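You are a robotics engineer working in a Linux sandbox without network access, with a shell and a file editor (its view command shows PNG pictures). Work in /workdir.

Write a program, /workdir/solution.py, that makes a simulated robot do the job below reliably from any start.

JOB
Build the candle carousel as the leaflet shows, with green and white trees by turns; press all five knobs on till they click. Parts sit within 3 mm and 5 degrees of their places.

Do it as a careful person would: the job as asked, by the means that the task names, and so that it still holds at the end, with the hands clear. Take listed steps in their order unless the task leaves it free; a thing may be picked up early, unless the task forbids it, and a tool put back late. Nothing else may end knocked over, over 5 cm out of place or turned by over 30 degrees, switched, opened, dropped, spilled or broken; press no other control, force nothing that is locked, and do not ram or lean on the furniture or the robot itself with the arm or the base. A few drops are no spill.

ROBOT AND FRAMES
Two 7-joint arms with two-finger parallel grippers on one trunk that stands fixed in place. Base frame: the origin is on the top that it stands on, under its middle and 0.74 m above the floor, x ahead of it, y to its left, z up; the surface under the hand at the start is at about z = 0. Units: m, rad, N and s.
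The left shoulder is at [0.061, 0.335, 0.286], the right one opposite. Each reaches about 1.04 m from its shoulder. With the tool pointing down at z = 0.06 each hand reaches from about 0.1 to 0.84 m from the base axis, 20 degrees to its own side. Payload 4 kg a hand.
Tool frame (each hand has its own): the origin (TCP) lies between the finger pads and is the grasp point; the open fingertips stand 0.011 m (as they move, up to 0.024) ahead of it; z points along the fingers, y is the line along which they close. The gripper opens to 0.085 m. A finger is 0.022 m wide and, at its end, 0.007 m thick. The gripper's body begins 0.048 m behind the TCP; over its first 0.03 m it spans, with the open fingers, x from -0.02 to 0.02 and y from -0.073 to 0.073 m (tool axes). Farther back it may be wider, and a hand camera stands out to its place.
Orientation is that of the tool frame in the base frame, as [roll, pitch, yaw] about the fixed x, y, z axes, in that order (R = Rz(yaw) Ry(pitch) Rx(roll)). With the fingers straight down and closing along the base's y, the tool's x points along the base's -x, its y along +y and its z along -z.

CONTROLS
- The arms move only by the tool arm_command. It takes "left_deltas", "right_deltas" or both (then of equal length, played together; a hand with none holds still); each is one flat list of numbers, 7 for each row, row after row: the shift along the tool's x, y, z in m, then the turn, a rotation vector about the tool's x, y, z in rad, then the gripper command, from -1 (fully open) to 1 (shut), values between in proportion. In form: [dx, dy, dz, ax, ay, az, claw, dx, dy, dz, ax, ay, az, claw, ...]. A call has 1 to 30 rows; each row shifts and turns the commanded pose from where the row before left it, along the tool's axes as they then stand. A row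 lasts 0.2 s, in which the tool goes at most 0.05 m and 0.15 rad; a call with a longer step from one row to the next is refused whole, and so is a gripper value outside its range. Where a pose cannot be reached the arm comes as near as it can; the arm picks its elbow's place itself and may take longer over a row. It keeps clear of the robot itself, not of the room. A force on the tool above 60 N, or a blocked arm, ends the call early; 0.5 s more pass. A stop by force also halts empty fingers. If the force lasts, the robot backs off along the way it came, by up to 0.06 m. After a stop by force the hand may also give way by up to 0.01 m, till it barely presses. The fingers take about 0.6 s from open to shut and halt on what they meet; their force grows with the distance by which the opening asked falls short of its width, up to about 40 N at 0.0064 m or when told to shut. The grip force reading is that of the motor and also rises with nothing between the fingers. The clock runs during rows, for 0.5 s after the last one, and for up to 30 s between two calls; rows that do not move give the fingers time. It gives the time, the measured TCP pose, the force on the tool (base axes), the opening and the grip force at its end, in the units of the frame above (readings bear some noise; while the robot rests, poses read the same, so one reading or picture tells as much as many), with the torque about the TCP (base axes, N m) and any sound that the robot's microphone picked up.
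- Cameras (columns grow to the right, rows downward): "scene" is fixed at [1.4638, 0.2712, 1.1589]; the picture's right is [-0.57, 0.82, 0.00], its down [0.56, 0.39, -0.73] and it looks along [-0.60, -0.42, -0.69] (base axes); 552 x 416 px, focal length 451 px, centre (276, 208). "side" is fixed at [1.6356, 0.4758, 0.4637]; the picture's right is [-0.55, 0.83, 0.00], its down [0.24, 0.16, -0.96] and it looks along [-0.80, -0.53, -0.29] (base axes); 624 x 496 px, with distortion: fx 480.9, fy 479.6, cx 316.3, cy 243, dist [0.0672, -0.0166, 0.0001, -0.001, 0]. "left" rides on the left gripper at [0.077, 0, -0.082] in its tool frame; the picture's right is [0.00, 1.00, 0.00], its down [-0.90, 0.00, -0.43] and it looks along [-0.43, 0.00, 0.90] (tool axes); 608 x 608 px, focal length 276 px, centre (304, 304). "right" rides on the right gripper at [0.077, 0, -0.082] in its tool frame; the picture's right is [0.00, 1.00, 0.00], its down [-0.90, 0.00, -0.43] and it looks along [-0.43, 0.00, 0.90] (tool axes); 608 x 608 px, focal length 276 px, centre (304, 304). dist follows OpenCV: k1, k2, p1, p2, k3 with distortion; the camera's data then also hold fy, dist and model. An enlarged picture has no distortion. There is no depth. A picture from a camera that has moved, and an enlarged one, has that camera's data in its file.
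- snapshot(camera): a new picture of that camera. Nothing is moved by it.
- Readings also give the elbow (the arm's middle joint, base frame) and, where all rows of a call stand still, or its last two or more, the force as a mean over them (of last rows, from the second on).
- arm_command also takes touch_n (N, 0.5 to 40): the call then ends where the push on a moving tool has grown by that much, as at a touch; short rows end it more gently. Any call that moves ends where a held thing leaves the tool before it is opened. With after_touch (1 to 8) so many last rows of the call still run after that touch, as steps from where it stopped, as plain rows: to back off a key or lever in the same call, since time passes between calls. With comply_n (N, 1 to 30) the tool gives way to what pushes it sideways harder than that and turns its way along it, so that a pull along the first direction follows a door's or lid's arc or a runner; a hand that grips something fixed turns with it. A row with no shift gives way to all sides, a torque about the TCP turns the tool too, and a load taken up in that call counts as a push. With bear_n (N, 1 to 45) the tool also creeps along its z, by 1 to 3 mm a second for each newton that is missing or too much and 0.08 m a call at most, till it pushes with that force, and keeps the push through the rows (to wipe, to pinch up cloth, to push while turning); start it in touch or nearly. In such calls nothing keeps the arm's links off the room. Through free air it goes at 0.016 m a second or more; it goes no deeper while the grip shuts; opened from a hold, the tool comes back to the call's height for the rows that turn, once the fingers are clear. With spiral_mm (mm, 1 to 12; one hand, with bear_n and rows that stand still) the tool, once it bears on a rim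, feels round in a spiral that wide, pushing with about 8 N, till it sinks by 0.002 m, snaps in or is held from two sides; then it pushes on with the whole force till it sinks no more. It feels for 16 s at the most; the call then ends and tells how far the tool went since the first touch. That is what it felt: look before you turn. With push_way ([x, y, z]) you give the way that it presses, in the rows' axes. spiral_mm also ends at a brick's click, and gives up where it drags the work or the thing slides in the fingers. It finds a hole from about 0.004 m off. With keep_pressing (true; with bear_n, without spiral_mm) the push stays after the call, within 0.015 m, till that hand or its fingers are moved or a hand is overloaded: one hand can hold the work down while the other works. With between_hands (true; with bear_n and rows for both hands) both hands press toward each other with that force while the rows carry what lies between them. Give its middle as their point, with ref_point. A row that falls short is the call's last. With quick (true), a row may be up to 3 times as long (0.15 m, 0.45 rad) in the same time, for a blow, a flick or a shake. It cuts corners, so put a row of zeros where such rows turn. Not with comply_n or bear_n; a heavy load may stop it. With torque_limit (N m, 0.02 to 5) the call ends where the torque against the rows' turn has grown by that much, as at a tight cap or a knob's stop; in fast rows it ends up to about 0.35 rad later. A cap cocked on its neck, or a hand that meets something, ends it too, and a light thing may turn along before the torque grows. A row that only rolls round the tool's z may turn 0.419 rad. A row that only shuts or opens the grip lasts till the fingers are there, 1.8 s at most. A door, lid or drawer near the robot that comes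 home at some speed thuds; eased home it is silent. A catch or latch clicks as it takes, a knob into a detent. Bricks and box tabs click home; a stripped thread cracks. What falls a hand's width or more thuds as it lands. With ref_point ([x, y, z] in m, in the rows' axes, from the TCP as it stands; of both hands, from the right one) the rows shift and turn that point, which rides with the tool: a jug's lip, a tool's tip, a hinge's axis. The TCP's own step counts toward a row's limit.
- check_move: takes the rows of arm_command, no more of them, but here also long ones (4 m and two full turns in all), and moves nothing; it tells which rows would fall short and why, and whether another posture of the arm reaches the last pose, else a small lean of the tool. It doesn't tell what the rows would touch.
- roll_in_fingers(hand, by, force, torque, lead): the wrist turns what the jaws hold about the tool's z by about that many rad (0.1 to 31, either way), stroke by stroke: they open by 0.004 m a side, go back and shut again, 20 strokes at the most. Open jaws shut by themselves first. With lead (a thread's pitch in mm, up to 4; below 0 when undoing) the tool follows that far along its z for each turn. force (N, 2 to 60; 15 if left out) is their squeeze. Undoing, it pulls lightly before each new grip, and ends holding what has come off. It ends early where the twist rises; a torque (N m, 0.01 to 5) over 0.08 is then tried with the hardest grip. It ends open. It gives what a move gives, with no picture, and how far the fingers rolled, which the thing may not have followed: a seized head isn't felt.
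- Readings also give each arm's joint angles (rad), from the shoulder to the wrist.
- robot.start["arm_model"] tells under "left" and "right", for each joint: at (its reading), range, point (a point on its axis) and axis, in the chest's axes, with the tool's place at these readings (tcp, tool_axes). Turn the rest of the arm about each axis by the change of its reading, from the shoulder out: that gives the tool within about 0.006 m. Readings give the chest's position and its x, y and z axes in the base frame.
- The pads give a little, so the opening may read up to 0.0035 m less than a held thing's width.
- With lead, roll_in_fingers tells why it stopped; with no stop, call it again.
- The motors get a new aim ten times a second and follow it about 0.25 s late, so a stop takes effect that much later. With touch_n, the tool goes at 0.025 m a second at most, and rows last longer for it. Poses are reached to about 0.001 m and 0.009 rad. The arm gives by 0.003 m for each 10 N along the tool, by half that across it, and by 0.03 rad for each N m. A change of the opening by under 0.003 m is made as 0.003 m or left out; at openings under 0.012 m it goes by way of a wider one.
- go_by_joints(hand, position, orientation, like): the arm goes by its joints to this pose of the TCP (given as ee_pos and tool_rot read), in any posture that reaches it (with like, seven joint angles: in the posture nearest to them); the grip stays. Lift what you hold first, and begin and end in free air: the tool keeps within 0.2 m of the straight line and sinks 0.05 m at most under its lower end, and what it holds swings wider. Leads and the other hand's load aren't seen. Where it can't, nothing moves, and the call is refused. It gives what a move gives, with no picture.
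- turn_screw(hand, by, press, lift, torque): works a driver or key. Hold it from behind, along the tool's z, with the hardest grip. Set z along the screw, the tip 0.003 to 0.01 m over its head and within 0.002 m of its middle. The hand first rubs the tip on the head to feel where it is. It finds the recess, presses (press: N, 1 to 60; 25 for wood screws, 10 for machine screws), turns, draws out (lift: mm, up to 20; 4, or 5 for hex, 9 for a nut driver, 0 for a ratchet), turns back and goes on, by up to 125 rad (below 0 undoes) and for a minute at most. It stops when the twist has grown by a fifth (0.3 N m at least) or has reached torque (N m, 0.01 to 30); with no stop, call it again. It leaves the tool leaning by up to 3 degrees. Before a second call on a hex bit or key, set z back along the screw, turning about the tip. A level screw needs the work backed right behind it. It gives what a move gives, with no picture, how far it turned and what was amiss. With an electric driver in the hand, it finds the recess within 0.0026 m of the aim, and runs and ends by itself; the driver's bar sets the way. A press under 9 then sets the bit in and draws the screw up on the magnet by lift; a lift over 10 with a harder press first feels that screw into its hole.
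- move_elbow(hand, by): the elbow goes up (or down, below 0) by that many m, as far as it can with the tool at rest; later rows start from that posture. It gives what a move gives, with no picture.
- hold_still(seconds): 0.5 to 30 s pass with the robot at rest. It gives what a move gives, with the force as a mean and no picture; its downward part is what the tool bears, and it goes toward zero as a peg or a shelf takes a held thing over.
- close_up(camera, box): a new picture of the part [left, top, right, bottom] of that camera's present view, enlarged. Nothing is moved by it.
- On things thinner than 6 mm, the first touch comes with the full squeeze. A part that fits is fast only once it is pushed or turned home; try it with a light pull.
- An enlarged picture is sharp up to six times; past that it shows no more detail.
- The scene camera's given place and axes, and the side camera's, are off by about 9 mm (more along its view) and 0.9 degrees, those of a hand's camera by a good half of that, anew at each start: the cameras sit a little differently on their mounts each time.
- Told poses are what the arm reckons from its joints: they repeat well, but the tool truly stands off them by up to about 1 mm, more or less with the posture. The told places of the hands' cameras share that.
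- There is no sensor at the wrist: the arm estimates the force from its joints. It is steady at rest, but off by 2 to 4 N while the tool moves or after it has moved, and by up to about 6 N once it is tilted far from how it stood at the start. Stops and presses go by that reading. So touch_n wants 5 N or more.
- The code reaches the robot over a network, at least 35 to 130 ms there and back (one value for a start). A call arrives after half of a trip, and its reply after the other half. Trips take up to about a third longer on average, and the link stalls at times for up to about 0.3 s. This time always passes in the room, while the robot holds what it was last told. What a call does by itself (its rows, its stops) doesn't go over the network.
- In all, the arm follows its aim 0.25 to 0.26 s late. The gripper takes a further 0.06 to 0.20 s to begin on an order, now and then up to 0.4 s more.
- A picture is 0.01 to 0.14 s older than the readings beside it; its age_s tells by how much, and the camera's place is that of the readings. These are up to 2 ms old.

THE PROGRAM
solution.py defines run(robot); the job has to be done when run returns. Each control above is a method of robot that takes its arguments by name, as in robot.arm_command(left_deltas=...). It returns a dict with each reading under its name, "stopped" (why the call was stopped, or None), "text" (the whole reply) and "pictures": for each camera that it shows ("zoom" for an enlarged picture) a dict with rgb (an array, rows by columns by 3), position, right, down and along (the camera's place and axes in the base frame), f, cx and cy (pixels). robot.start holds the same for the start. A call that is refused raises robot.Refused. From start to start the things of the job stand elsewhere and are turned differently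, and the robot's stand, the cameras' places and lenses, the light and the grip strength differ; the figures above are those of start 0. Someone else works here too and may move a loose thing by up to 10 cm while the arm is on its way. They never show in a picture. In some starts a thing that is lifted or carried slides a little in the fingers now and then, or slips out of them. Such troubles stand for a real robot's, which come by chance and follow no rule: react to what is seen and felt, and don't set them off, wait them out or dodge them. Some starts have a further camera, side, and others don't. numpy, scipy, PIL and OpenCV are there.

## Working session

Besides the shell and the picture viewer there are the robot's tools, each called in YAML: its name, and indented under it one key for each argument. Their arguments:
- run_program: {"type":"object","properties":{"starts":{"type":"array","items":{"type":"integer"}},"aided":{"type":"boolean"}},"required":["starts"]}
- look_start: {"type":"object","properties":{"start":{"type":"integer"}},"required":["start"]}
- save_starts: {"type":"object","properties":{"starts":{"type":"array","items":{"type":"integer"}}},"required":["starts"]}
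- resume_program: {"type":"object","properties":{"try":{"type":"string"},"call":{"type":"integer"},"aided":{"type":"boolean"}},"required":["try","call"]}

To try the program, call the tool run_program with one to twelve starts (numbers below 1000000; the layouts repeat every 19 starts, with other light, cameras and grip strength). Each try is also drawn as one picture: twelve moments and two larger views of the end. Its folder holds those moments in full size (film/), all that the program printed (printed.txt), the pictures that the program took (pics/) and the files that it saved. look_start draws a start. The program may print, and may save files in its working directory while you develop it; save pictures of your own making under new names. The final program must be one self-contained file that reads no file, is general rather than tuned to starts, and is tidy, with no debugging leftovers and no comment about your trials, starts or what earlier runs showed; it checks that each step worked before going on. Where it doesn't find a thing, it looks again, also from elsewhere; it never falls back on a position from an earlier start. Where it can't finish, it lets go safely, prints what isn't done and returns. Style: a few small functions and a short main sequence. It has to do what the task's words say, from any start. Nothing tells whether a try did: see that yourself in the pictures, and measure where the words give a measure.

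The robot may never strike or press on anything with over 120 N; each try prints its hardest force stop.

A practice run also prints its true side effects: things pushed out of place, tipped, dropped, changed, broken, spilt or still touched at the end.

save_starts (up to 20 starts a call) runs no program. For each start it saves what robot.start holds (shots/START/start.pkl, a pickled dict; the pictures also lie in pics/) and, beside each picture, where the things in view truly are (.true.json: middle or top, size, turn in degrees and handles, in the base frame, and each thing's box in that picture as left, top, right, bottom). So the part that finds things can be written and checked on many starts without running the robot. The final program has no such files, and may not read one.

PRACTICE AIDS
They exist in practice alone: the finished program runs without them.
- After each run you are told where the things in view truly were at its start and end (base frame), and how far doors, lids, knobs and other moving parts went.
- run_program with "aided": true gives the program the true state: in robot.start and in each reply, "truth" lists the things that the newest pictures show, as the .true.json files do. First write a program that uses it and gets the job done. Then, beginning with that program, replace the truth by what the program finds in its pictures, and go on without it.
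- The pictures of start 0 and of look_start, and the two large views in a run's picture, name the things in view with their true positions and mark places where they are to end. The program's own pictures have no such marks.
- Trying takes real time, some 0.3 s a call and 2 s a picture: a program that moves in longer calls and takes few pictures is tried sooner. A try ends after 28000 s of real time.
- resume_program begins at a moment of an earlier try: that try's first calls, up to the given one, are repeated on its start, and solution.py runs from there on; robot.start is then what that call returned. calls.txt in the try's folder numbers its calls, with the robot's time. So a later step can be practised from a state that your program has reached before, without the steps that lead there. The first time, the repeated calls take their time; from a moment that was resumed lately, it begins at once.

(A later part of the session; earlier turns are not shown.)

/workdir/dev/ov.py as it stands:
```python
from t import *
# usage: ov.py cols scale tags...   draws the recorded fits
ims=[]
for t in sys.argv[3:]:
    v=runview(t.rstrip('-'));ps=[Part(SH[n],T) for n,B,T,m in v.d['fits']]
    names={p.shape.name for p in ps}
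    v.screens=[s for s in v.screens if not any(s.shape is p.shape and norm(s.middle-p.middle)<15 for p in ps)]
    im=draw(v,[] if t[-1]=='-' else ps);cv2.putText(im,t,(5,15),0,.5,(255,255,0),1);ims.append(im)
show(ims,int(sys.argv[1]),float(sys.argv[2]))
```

```bash
cd /workdir; ./lg 014 9 'DONE pillar' | grep -n -v 'by fly' | grep -E 'PRINT|CHOOSE|DONE|pillar|leaflet|stopped|overviews' | cut -c1-200 | tail -42 | head -60; echo; ./lg 014 9 'CHOOSE' | tail -32 | head -12
```

```text
1:DONE pillar call 224 TRUE err [-0.1 0.3 -0.3] tilt 0 yaw 36
2:CHOOSE pillar goal [541.8 53 17.3] tilt 0.1 dir -177 yaw 5.5 ('right' '[539.8 -221.6 6] tilt 0 dir 121 yaw 0' 'grasp' '[539.8 -221.6 88] [0 0 0]') 0.2s
8: locate v039 pillar m 0.44 tint 1.00 [539.4 -221.9 6] tilt 0 dir 88 yaw 0 moved [-0.4 -0.2 0] TRUE err [-0.6 0.1 -1.5] tilt 0 yaw 0
16: locate v040 pillar m 0.30 tint 0.81 [541.6 53.7 50.3] tilt 0.5 dir -121 yaw 5.3 moved [0.3 0 0] TRUE err [-0.7 0.2 -1.2] tilt 0 yaw 5
25: locate v041 pillar m 0.36 tint 1.00 [541.9 53.4 17.4] tilt 0.3 dir -1 yaw 5.5 moved [0.2 0.5 -0.2] TRUE err [0.2 0.4 -0.2] tilt 0 yaw 6
26:DONE pillar call 242 TRUE err [0.2 0.4 -0.2] tilt 0 yaw 6
27:CHOOSE pillar goal [550.2 -35.8 17.4] tilt 0.1 dir -64 yaw 5.5 ('right' '[539.6 -288.4 6] tilt 0 dir -6 yaw 0' 'grasp' '[539.6 -288.4 88] [30 0 0]') 0.2s
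33: locate v042 pillar m 0.46 tint 1.00 [539.5 -288.6 6] tilt 0 dir -80 yaw 0 moved [-0.1 -0.2 0] TRUE err [-0.5 0.3 -1.5] tilt 0 yaw 0
41: locate v043 pillar m 0.35 tint 0.81 [550.3 -36.6 49.8] tilt 0.1 dir -23 yaw 50.6 moved [0 -0.5 0] TRUE err [0.4 -0.7 -0.7] tilt 0 yaw 51
50: locate v044 pillar m 0.38 tint 1.00 [550.3 -35.5 16.9] tilt 0.4 dir 76 yaw 50.4 moved [0.2 0.2 -0.3] TRUE err [0.4 -0.1 -0.6] tilt 0 yaw 50
51:DONE pillar call 260 TRUE err [0.4 -0.1 -0.6] tilt 0 yaw 50
52:CHOOSE pillar goal [638.8 -27.4 17.1] tilt 0.2 dir -76 yaw 5.4 ('right' '[544.2 -350.5 6] tilt 0 dir -33 yaw 0' 'grasp' '[544.2 -350.5 92] [0 0 0]') 0.2s
58: locate v045 pillar m 0.42 tint 1.00 [539.5 -355.4 6] tilt 0 dir 71 yaw 0 moved [-4.6 -4.8 0] TRUE err [-0.5 -0.4 -1.5] tilt 0 yaw 0
59:PRINT the pillar is not where it was; looking again
66:v046 left by overviews zoom 1 real 652
68: search 1.4s v046 leaflet m 0.43 tint 0.94 [418.3 -25.3 0] tilt 0 dir 112 yaw -1.8 
77:v047 right by overviews zoom 1 real 671
79: search 1.6s v047 leaflet m 0.34 tint 0.75 [421.1 80.8 0] tilt 0 dir 4 yaw -3.3 
99: search 3.9s v049 pillar m 0.28 tint 1.00 [500.6 422.8 19.1] tilt 89.6 dir -0 yaw -0.1 TRUE err [-74.9 361.7 -53.5] tilt 0 yaw 36
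196:CHOOSE pillar goal [640.3 -26.5 17.5] tilt 0 dir -13 yaw 7 None 0.7s
197:PRINT no pillar lies so that it can be put in place; looking again
201:v065 left by overviews zoom 1 real 839
203: search 1.2s v065 leaflet m 0.48 tint 0.94 [415.4 -27.1 0] tilt 0 dir 4 yaw -3.1 
212:v066 right by overviews zoom 1 real 856
214: search 1.3s v066 leaflet m 0.45 tint 1.00 [415.5 -22 0] tilt 0 dir -84 yaw -3.2 
234: search 2.9s v068 pillar m 0.00 tint 0.67 [152.3 127.8 13.5] tilt 90 dir 37 yaw -143.4 TRUE err [-345.2 107.9 -59.5] tilt 0 yaw 6
241: search 10.6s v069 pillar m 0.03 tint 0.73 [477.1 173.9 7.4] tilt 89.9 dir -55 yaw -55.3 TRUE err [-33.1 75.4 -65.5] tilt 0 yaw 6
249: search 7.9s v070 pillar m 0.02 tint 1.00 [187.7 17.3 7.5] tilt 90 dir -171 yaw -171 TRUE err [-409.1 -44.3 -65.5] tilt 0 yaw 6
256: search 11.4s v071 pillar m 0.20 tint 1.00 [624.7 -15 25.9] tilt 0 dir 81 yaw 0 TRUE err [-6.3 -76 8.4] tilt 0 yaw 36
265: search 9.7s v072 pillar m 0.20 tint 0.90 [483.9 422.9 19.7] tilt 90.2 dir -0 yaw 179.6 TRUE err [-2.6 369.7 -53.5] tilt 0 yaw 6
290: r t862 6 [259.9 -147.1 284] [43.9 0 17] err [1.6 3.4 38.4] F [0.2 -0.9 6.1] w 25.6 stopped in row 4 (right hand): the force on the tool passed its limit at 83 N (the readings are from after the {
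293: r t866 6 [259 -147.9 284.7] [43.9 -0.5 16.9] err [0.7 2.6 39.1] F [0.7 -0.1 4.7] w 23.2 stopped in row 4 (right hand): the force on the tool passed its limit at 74 N (the readings are from after 
296: r t870 6 [259 -147.8 285.2] [43.7 0.2 16.6] err [0.7 2.7 39.6] F [1.5 -0.4 4.2] w 22 stopped in row 4 (right hand): the force on the tool passed its limit at 74 N (the readings are from after the
299: r t874 6 [257.8 -147.3 284.9] [44.3 0.3 16.8] err [-0.5 3.2 39.3] F [0.6 0.8 5.6] w 22 stopped in row 4 (right hand): the force on the tool passed its limit at 83 N (the readings are from after t
306:<run_path>.Trouble: no pillar lies so that it can be put in place
318: pillars = [install(bench PILLAR base pose(socket + 2.5 * UP)) for socket in SOCKETS]
338:PRINT ^^^^^^^^^^^^^^^^^^^^^^^^^^^^^^^^^^^^^^^

 build(bench)
 ~~~~~^^^^^^^
 File "solution.py" line 1057 in build
 pillars = [install(bench PILLAR base pose(socket + 2.5 * UP)) for socket in SOCKETS]
 ~~~~~~~^^^^^^^^^^^^^^^^^^^^^^^^^^^^^^^^^^^^^^^^^^^^^^
 File "solution.py" line 1128 in install
 part = _install(bench shape host seat *a **k)
 File "solution.py" line 1016 in install
 bench.survey()
 ~~~~~~~~~~~~^^
 File "solution.py" line 794 in survey
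 self.spot(self.look_down(point turn) point 200 KIT)
```

```bash
cd /workdir && ./lg 014 9 'PRINT the pillar' | grep -v 'by fly' | head -34 | cut -c1-130; cd dev;  python3 ov.py 3 0.8 014.9/v046 014.9/v047 014.9/v018
```

```text
PRINT the pillar is not where it was; looking again
v046 left by overviews zoom 1 real 652
 search 1.6s v046 base m 0.44 tint 0.69 [590.7 12.4 0] tilt 0 dir -13 yaw 7 TRUE err [0.7 -0.6 0] tilt 0 yaw 96
 search 1.4s v046 leaflet m 0.43 tint 0.94 [418.3 -25.3 0] tilt 0 dir 112 yaw -1.8 
 search 0.5s v046 large tray m 0.54 tint 0.95 [629.5 305.4 0] tilt 0 dir -57 yaw -0.1 
 search 0.4s v046 small tray m 0.32 tint 0.78 [627.7 294.1 0] tilt 0 dir -170 yaw -0.1 
v047 right by overviews zoom 1 real 671
 search 1.3s v047 base m 0.32 tint 0.81 [590.8 13.3 0] tilt 0 dir 12 yaw 3.7 TRUE err [0.8 0.3 0] tilt 0 yaw 96
 search 1.6s v047 leaflet m 0.34 tint 0.75 [421.1 80.8 0] tilt 0 dir 4 yaw -3.3 
 search 0.5s v047 large tray m 0.20 tint 0.66 [648.2 -265.3 0] tilt 0 dir 11 yaw -0.1 
 search 0.4s v047 small tray m 0.26 tint 0.88 [638.2 -254 0] tilt 0 dir -166 yaw 0 
v048 left by look_down zoom 1.9 real 689
 locate v048 large tray m 0.54 tint 1.00 [630 305.3 0] tilt 0 dir 30 yaw 0 moved [0.5 -0.1 0] 
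 search 0.6s v048 roof m 0.71 tint 1.00 [554.1 377 6] tilt 0 dir 101 yaw 90 TRUE err [0.1 0 0] tilt 0 yaw 90
 search 0.3s v048 fan m 0.58 tint 1.00 [690.2 260.2 6] tilt 0 dir 135 yaw -0.1 TRUE err [0.2 0.2 0] tilt 0 yaw 0
 search 2.0s v048 top knob m 0.51 tint 1.00 [644.9 401.9 17.9] tilt 110.6 dir 28 yaw -151.2 
v049 left by look_down zoom 1.9 real 699
 locate v049 small tray m 0.22 tint 0.80 [630.3 299.1 0] tilt 0 dir 89 yaw -0.5 moved [2.6 4.9 0] 
 search candle nothing
 search 3.9s v049 pillar m 0.28 tint 1.00 [500.6 422.8 19.1] tilt 89.6 dir -0 yaw -0.1 TRUE err [-74.9 361.7 -53.5] tilt 0 yaw 36
 search 0.7s v049 knob m 0.33 tint 0.94 [549 378.7 35] tilt 89.8 dir -30 yaw -30.4 
 search knob nothing
v050 left by look_down zoom 1.9 real 713
 search candle nothing
 search knob nothing
v051 left by look_down zoom 1.9 real 719
 search candle nothing
 search knob nothing
v052 left by look_down zoom 1.9 real 728
 search candle nothing
 search 1.6s v052 knob m 0.64 tint 1.00 [647.6 -144.4 0] tilt 0 dir 119 yaw 0 
 search 1.4s v052 knob m 0.44 tint 0.78 [755.8 -155 9] tilt 90 dir 150 yaw 150.2 
 search 1.3s v052 knob m 0.12 tint 0.69 [731.3 -141.6 9] tilt 90.2 dir -76 yaw 104.7 
v053 left by look_down zoom 1.9 real 744
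```

View /workdir/pics/m.png

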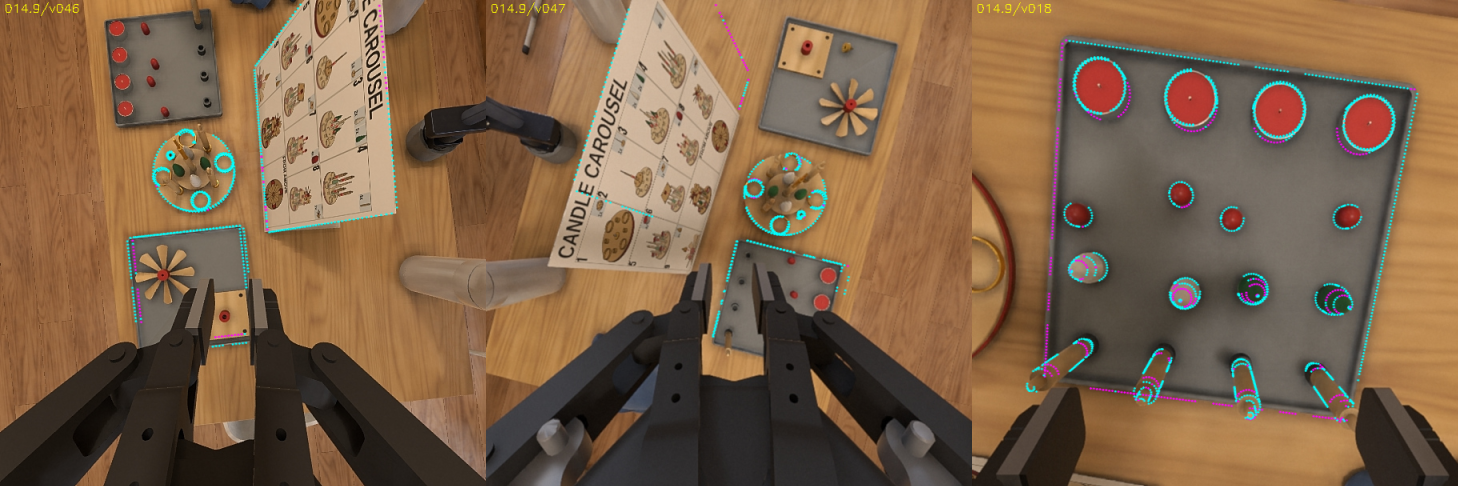

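```bash
cd /workdir && ./lg 014 13 'CHOOSE' | grep -E 'PRINT|CHOOSE|DONE|locate|turn |by lower|stopped' | sed 's/ dir -*[0-9]*//g; s/ tint [0-9.]*//; s/TRUE err/E/; s/{.touch_n.: 6} //; s/stopped in row.*/STOP/' | cut -c1-150 | awk '/CHOOSE roof/{f=1} f||/DONE|PRINT|STOP/' | head -75
```

```text
DONE turntable call 113 E [-0.7 0.1 0] tilt 0 yaw -179
DONE green tree call 136 E [1.9 -1.6 -1.2] tilt 0 yaw -119
DONE white tree call 155 E [1.1 0.8 -1] tilt 0 yaw -165
DONE white tree call 193 E [0.6 0.2 -0.8] tilt 0 yaw -143
DONE green tree call 211 E [1.5 -1.4 -0.9] tilt 0 yaw 136
DONE pillar call 229 E [0.8 -0.4 -0.6] tilt 0 yaw -45
DONE pillar call 247 E [0.8 -0.7 -0.6] tilt 0 yaw 1
DONE pillar call 265 E [-0.2 -0.4 -0.9] tilt 0 yaw 1
DONE pillar call 283 E [0.2 -0.6 -0.8] tilt 0 yaw 1
DONE candle call 301 E [-0.7 -0.9 -1.4] tilt 0 yaw 89
DONE candle call 320 E [-0.4 -1.5 -1.5] tilt 0 yaw 20
 r t627 11 [518.9 -26 50.5] [165.3 0.1 -10.1] err [0.1 -0.2 1.8] F [0.4 0.7 2.5] w 37.2 STOP
DONE candle call 340 E [1.1 -0.7 -1.6] tilt 0 yaw 87
DONE candle call 359 E [0.9 -0.7 -1.3] tilt 0 yaw -172
CHOOSE roof goal [601.8 -25.9 113.1] tilt 0 yaw 0.9 ('left' '[554.2 326.6 6] tilt 0 yaw -0.1' 'grasp' '[554.2 326.6 38] [74.9 0 0]') 0.2s
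 locate v060 roof m 0.54 [553.9 327 5.9] tilt 0 yaw -0.2 moved [-0.3 0.4 -0.1] E [-0.1 0 -0.1] tilt 0 yaw 90
 l t681 5 [554 326 37.8] [74.9 0 0.1] err [0.1 -1 -0.1] F [0 1.6 1.1] w 35.5 by lower
 locate v061 roof m 0.45 [600.6 -25.4 190.4] tilt 0.2 yaw -89.1 moved [-0.5 0.1 -0.5] E [-0.4 -0.3 -0.6] tilt 0 yaw 1
 locate v061 base m 0.68 [600.7 -25.2 -0.4] tilt 0 yaw 0.9 moved [-1.1 0.8 0] E [-0.3 -0.2 -0.4] tilt 0 yaw 91
 l t699 30 [600 -25.1 158.6] [-14 -0.1 0.2] err [0 -0.1 -1.1] F [0.8 0.7 0.9] w 26 by lower
 l t702 13 [600.1 -25.4 144.8] [-14 -0.1 0.2] err [0.1 -0.3 1.1] F [0.2 0.7 2.1] w 26 by lower
 locate v062 base m 0.62 [600.9 -25.3 -0.4] tilt 0 yaw 1 moved [0.2 -0.1 0] E [-0.1 -0.3 -0.4] tilt 0 yaw 91
 locate v062 roof m 0.46 [600.5 -25.6 112.4] tilt 0.2 yaw -89 moved [-0.3 -0.3 -0.7] E [-0.4 -0.6 -0.6] tilt 0 yaw 1
DONE roof call 381 E [-0.4 -0.6 -0.6] tilt 0 yaw 1
CHOOSE knob goal [645.2 20.2 118.8] tilt 0.3 yaw -44 ('right' '[658.2 -217.4 6] tilt 0 yaw 0' 'grasp' '[656.1 -217.4 32.8] [0 0 5]') 0.3s
 locate v063 knob m 0.36 [658.3 -216.9 6] tilt 0 yaw 0 moved [0.1 0.5 0] 
 r t726 5 [655.6 -217.2 33.1] [0.2 0.1 5.3] err [-0.6 -0.3 0.3] F [0.7 0.4 0.1] w 28.4 by lower
 locate v064 knob m 0.46 [645.6 20.4 150] tilt 0.6 yaw 30.9 moved [-0.1 0.4 -0.1] 
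 locate v064 base m 0.32 [601.6 -25.6 -0.4] tilt 0 yaw 0.9 moved [0.8 -0.3 0] E [0.6 -0.6 -0.4] tilt 0 yaw 91
 locate v064 pillar m 0.38 [645.8 19.5 16.9] tilt 0.3 yaw -44.1 moved [0.2 -0.1 0] E [1 -0.3 -0.6] tilt 0 yaw -45
 r t739 12 [644.4 18 147.4] [31.1 0.2 5.5] err [0.4 0.1 2] F [-0.4 -0.7 4] w 17.7 by lower
 locate v065 base m 0.30 [601.2 -25.7 -0.3] tilt 0 yaw 0.8 moved [-0.4 0 0] E [0.2 -0.7 -0.3] tilt 0 yaw 91
 locate v065 pillar m 0.53 [645.5 19.5 16.9] tilt 0.2 yaw -44.1 moved [0 0 0] E [0.7 -0.4 -0.6] tilt 0 yaw -45
 locate v065 knob m 0.60 [645.5 19.5 118.9] tilt 0.5 yaw 30.9 moved [-0.3 -0.2 -0.1] 
DONE knob call 403 
CHOOSE knob goal [556.8 18.5 118.7] tilt 0.3 yaw 0.8 ('right' '[658 -273 6] tilt 0 yaw 0' 'grasp' '[658 -273 32] [0 0 0]') 0.2s
 locate v066 knob m 0.34 [658.6 -272.7 6] tilt 0 yaw 0 moved [0.6 0.3 0] 
 r t754 5 [658.7 -272.9 31.9] [0 0.1 0] err [0.1 -0.2 -0.1] F [-1.6 0.2 1] w 27.5 by lower
 locate v067 knob m 0.42 [556.5 18.3 149.5] tilt 0.4 yaw 0.9 moved [-0.1 0.4 0] 
 locate v067 base m 0.57 [601.4 -25.4 -0.3] tilt 0 yaw 0.8 moved [0.2 0.3 0] E [0.4 -0.4 -0.3] tilt 0 yaw 91
 locate v067 pillar m 0.23 [556.3 18.1 16.7] tilt 0.3 yaw 0.8 moved [-0.1 -0.5 0] E [0.6 -0.8 -0.8] tilt 0 yaw 1
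 r t769 12 [557.8 17.7 146.8] [0.9 0.1 0.2] err [0.3 -0.2 2.5] F [0.9 0.3 3.6] w 18 by lower
 locate v068 base m 0.53 [601.2 -25.6 -0.3] tilt 0 yaw 0.8 moved [-0.2 -0.2 0] E [0.2 -0.6 -0.3] tilt 0 yaw 91
 locate v068 pillar m 0.00 [553.1 14.9 16.7] tilt 0.3 yaw 0.8 moved [-3 -3 0] E [-2.6 -4 -0.8] tilt 0 yaw 1
 locate v068 knob m 0.45 [556.3 17.9 118.6] tilt 0.6 yaw 0.8 moved [2.7 2.9 -0.1] 
PRINT the knob does not sit in its place; looking again
 locate v071 large tray m 0.54 [629.4 254.3 0] tilt 0 yaw -0.2 moved [-0.3 -1.2 0] 
 locate v072 small tray m 0.29 [625.9 -306.5 0] tilt 0 yaw -0.4 moved [2.3 -3.1 0] 
CHOOSE knob goal [554.8 16.8 119.1] tilt 0.3 yaw -0.3 ('right' '[634.2 -355.3 6] tilt 0 yaw 0' 'grasp' '[634.2 -355.3 32] [0 0 0]') 0.7s
 locate v076 knob m 0.37 [634.4 -355.7 6] tilt 0 yaw 0 moved [0.2 -0.4 0] 
 r t878 5 [634.2 -355.4 31.7] [0 0.2 0] err [-0.2 0.3 -0.3] F [0.2 0.2 -0.8] w 28.1 by lower
 locate v077 knob m 0.34 [555.5 17.4 149.6] tilt 0.2 yaw -0.5 moved [0.4 0.4 0] 
 locate v077 base m 0.56 [601.3 -25.4 0] tilt 0 yaw -0.3 moved [-0.2 -0.6 0] E [0.3 -0.4 0] tilt 0 yaw 91
 locate v077 pillar m 0.05 [554.8 16.7 17.1] tilt 0.3 yaw -0.3 moved [0.7 0.7 0] E [-0.9 -2.2 -0.4] tilt 0 yaw 1
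PRINT the knob and its place are not both to be seen; looking again
 r t898 4 [634.1 -356 43.3] [-0.1 -0.1 -0.2] err [0.2 0.2 -0.5] F [1.7 -1 -1.8] w 17.7 by lower
 r t901 11 [634.1 -355.7 31.9] [-0.1 0.3 0.1] err [0.2 0.5 0.6] F [0.2 -0.1 -1.1] w 17.7 by lower
 locate v080 large tray m 0.55 [629.6 254.9 0] tilt 0 yaw -0.1 moved [0.1 -0.7 0] 
 locate v081 small tray m 0.29 [625.8 -305.1 0] tilt 0 yaw -0.4 moved [2.1 0.6 0] 
CHOOSE knob goal [552.8 17.4 119.1] tilt 0.3 yaw 0.8 ('right' '[634.2 -355.4 6] tilt 0 yaw 0' 'grasp' '[634.2 -355.4 32] [0 0 0]') 0.6s
 locate v085 knob m 0.36 [634.3 -355.5 6] tilt 0 yaw 0 moved [0.1 -0.1 0] 
 r t1008 5 [633.7 -355.5 32.9] [0 0 0] err [-0.6 0 0.9] F [1.3 -1.5 -1.9] w 27.5 by lower
 locate v086 knob m 0.40 [552.8 17.2 150.2] tilt 0.6 yaw 0.8 moved [-0.2 0.4 0] 
 locate v086 base m 0.54 [601.3 -25.6 0] tilt 0 yaw 0.8 moved [1.8 -1.5 0] E [0.3 -0.6 0] tilt 0 yaw 91
 locate v086 pillar m 0.08 [554 12.5 17.1] tilt 0.3 yaw 0.8 moved [0 -3.2 0] E [-1.7 -6.4 -0.4] tilt 0 yaw 1
PRINT the knob and its place are not both to be seen; looking again
 r t1027 4 [634.5 -355.7 44.6] [-0.1 0 0.6] err [0.5 0.2 0.1] F [0.4 -2.1 -0.5] w 17.7 by lower
 r t1030 12 [633.6 -355.7 31.8] [0.4 0 0.6] err [-0.4 0.2 -0.2] F [0.1 0 1.1] w 17.7 by lower
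 locate v089 large tray m 0.53 [629.9 254.8 0] tilt 0 yaw -0.1 moved [0.1 0.1 0] 
 locate v090 small tray m 0.30 [625.6 -306.9 0] tilt 0 yaw -0.4 moved [1.9 -3 0] 
PRINT ^^^^^^^^^^^^^^^^^^^^^^^^^^^^^^^^^^^^
```

```bash
cd /workdir && ./lg 014 0 'CHOOSE' | grep -E 'PRINT|CHOOSE|DONE|locate|turn |by lower|stopped|by back|by swing' | sed 's/ dir -*[0-9]*//g; s/ tint [0-9.]*//; s/TRUE err/E/; s/{.touch_n.: 6} //; s/stopped in row.*/STOP/' | cut -c1-140 > /tmp/a; grep -n -B12 -A1 'turntable is not' /tmp/a; awk '/DONE roof/{f=1} f' /tmp/a | grep -v -E 'base|tray' | head -44; grep -h -i -o "{'[a-z_ ]*': [^}]*}" runs/014*/log.txt | sort | uniq -c
```

```text
1-CHOOSE turntable goal [622.8 -29.2 19] tilt 0 yaw 2.2 ('left' '[544.9 173.1 6.1] tilt 0 yaw -0.1' 'grasp' '[543.8 171.3 130.9] [59.9 0 5]') 
2- locate v019 turntable m 0.06 [547 166.2 6.1] tilt 0 yaw 1.2 moved [2.1 -6.9 0] E [5 -36.8 0.1] tilt 0 yaw -2
3:PRINT the turntable is not where it was; looking again
4- locate v022 large tray m 0.52 [630.8 255.7 0] tilt 0 yaw 90 moved [-2.4 -1.2 0] 
DONE roof call 430 E [0.1 0.9 -0.5] tilt 0 yaw 3
CHOOSE knob goal [666.6 16.6 119] tilt 0.4 yaw -56.8 ('right' '[655.1 -202.3 6] tilt 0 yaw 0' 'grasp' '[652.9 -206.1 33.5] [60 0 10]') 0.3s
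 locate v071 knob m 0.38 [654.7 -201.4 6] tilt 0 yaw 0 moved [-0.4 0.9 0] 
 r t881 5 [652.4 -204.8 33.4] [60.2 -0.4 9.9] err [-0.2 0.3 -0.1] F [-1.1 -0.3 0.3] w 28.4 by lower
 locate v072 knob m 0.61 [665.7 15.9 149.5] tilt 1.3 yaw -26.7 moved [-0.6 -0.3 -0.2] 
 locate v072 pillar m 0.34 [665.4 16.5 17] tilt 0.4 yaw -56.9 moved [-0.4 -0.3 0] E [0.8 0.6 -0.5] tilt 0 yaw -58
 r t895 12 [662.7 15.5 147.7] [33.4 -0.2 10.6] err [-0.4 0.7 1.7] F [-0.4 0 3.8] w 17.6 by lower
 r t896 1 [662.5 15.4 145.5] [33.4 -0.2 10.6] err [-0.2 -0.1 -2.2] F [0.2 -0.5 0.2] w 28.4 by back_off
 r t897 5 [662.3 15.4 171.3] [33.4 -0.2 10.6] err [-0.2 0 0.7] F [0.2 0.4 1.9] w 28.4 by back_off
 locate v073 pillar m 0.40 [665.1 16.3 17] tilt 0.4 yaw -57.4 moved [-0.4 0.2 0] E [0.5 0.4 -0.5] tilt 0 yaw -58
 locate v073 knob m 0.60 [665.3 16.7 119.1] tilt 0.3 yaw -27.4 moved [-0.5 0.2 0.1] 
DONE knob call 452 
CHOOSE knob goal [577.7 13.7 118.7] tilt 0.4 yaw 2.6 ('right' '[620.8 -286.7 6] tilt 0 yaw 0' 'grasp' '[620.8 -286.7 32] [0 0 0]') 0.2s
 locate v074 knob m 0.34 [620.8 -286.8 6] tilt 0 yaw 0 moved [0 -0.1 0] 
 r t911 5 [620.5 -286.9 32.6] [0 0.2 0.1] err [-0.3 -0.1 0.6] F [-0.1 -0.2 0.7] w 28.4 by lower
 locate v075 knob m 0.42 [578.2 12.9 149.3] tilt 0.4 yaw 2.4 moved [0.9 0 -0.1] 
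 locate v075 pillar m 0.24 [575.8 11.5 16.7] tilt 0.4 yaw 2.6 moved [-1.3 -1.7 0] E [-0.9 -0.3 -0.8] tilt 0 yaw 3
 r t925 12 [575.8 11.1 146.5] [2.4 -0.3 0.4] err [0.1 -1 2.1] F [-0.7 -0.7 3.9] w 17.6 by lower
 r t926 1 [575.9 11.2 144.7] [2.4 -0.3 0.4] err [0.1 0.1 -1.8] F [-1.1 -0.4 0.4] w 28.4 by back_off
 r t928 4 [575.6 11.1 159.6] [2.4 -0.3 0.4] err [-0.3 -0.1 -0.1] F [-1 -1.2 0.4] w 28.1 by back_off
 locate v076 pillar m 0.00 [573 8.2 16.7] tilt 0.4 yaw 2.6 moved [-3 -3 0] E [-3.8 -3.5 -0.8] tilt 0 yaw 4
 locate v076 knob m 0.48 [576 11.5 118.7] tilt 0.2 yaw 2.6 moved [2.5 2.7 0] 
PRINT the knob does not sit in its place; looking again
CHOOSE knob goal [573.3 9.2 119] tilt 0.2 yaw 2.5 ('right' '[672.8 -337.7 6] tilt 0 yaw 0' 'grasp' '[672.8 -337.7 32] [0 0 0]') 0.5s
 locate v084 knob m 0.36 [673.5 -338.1 6] tilt 0 yaw 0 moved [0.6 -0.5 0] 
 r t1038 5 [674.1 -337.8 32] [-0.2 -0.1 -0.2] err [0.6 0.4 0] F [0.7 -1.3 0.5] w 28.1 by lower
 locate v085 knob m 0.45 [573 9.4 150.5] tilt 0.6 yaw 2.3 moved [0.1 0 0] 
 locate v085 pillar m 0.11 [572.2 5.8 17] tilt 0.2 yaw 2.5 moved [-0.9 -2.4 0] E [-4.6 -6.1 -0.5] tilt 0 yaw 4
 r t1051 15 [571.9 7.6 154.2] [2.4 -0.5 -0.9] err [-1.2 1.4 9.9] F [-1.2 0.3 1.5] w 17.6 STOP
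 locate v086 knob m 0.04 [576.8 3.4 149.6] tilt 0.6 yaw 2.1 moved [3.7 -0.8 0] 
 locate v086 pillar m 0.08 [571 6.8 17] tilt 0.2 yaw 2.5 moved [-1.2 1 0] E [-5.8 -1.1 -21.5] tilt 5 yaw 3
PRINT the knob and its place are not both to be seen; looking again
 r t1063 4 [671 -337.3 44.4] [-0.1 -0.1 0] err [0.7 -0.2 0.4] F [-0.3 -0.2 0.1] w 17.6 by lower
 r t1066 12 [669.2 -338 31.6] [-0.1 -0.1 0] err [-1.1 -0.9 0.1] F [-0.5 -0.2 0.7] w 17.6 by lower
 r t1067 1 [669.3 -337.9 31.5] [-0.1 -0.4 -0.4] err [0.1 0.1 -0.1] F [0.3 0 1.1] w 28.1 by back_off
 r t1068 5 [669.4 -337.5 57.5] [-0.1 -0.4 -0.4] err [0.1 0.4 0.3] F [-2.2 -0.7 1] w 28.1 by back_off
CHOOSE knob goal [571.3 7.6 119] tilt 0.2 yaw 2.6 ('right' '[672.7 -404.2 6] tilt 0 yaw 0' 'grasp' '[672.7 -404.2 32] [75 0 0]') 0.6s
 locate v091 knob m 0.33 [673.2 -404.5 6] tilt 0 yaw 0 moved [0.5 -0.2 0] 
 r t1140 5 [673.5 -404.2 32] [74.9 -0.2 0.2] err [0.3 0.2 0] F [-0.1 0.3 0.2] w 28.1 by lower
 locate v092 knob m 0.56 [571 7.1 149.7] tilt 0.5 yaw 2.3 moved [-0.3 0.1 0] 
 locate v092 pillar m 0.13 [567.6 6.5 17] tilt 0.2 yaw 3.3 moved [-2.9 0.7 0] E [-14.2 83.6 -0.5] tilt 0 yaw -12
 r t1156 12 [567.6 6.7 144] [78.7 0.6 0.2] err [-0.9 -0.3 -0.3] F [0 -0.7 0.4] w 17.6 by lower
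 r t1157 1 [567.6 6.7 144] [78.7 0.6 0.2] err [0 0 0] F [0 -0.6 0.4] w 28.4 {'heard': 'thud'} by back_off
 r t1158 4 [567.9 6.1 159.1] [78.7 0.6 0.2] err [0.3 -0.6 0.1] F [-0.2 -0.3 0.5] w 28.1 by back_off
      1 {'heard': 'snap', 'stopped in row 4 (right hand)': "the force on the tool changed by as much as was asked; the commanded pose now lies on the row's line, as far along as the tool got"}
      1 {'heard': 'thud'}
      1 {'stops so far': '1, the hardest at 83 N', 'stopped in row 4 (right hand)': 'the force on the tool passed its limit at 83 N (the readings are from after the stop); the commanded pose is now the measured one'}
      2 {'stops so far': '1, the hardest at 83 N'}
      1 {'stops so far': '2, the hardest at 83 N', 'stopped in row 4 (right hand)': 'the force on the tool passed its limit at 74 N (the readings are from after the stop); the commanded pose is now the measured one'}
      2 {'stops so far': '2, the hardest at 83 N'}
      1 {'stops so far': '3, the hardest at 83 N', 'stopped in row 4 (right hand)': 'the force on the tool passed its limit at 74 N (the readings are from after the stop); the commanded pose is now the measured one'}
      2 {'stops so far': '3, the hardest at 83 N'}
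      1 {'stops so far': '4, the hardest at 83 N', 'stopped in row 4 (right hand)': 'the force on the tool passed its limit at 83 N (the readings are from after the stop); the commanded pose is now the measured one'}
     99 {'touch_n': 6}
```

```bash
cd /workdir/dev && python3 ov.py 3 0.9 014.13/v061 014.13/v064 014.13/v065 014.13/v067 014.13/v068 014.13/v068-
```

```text
(no output)
```

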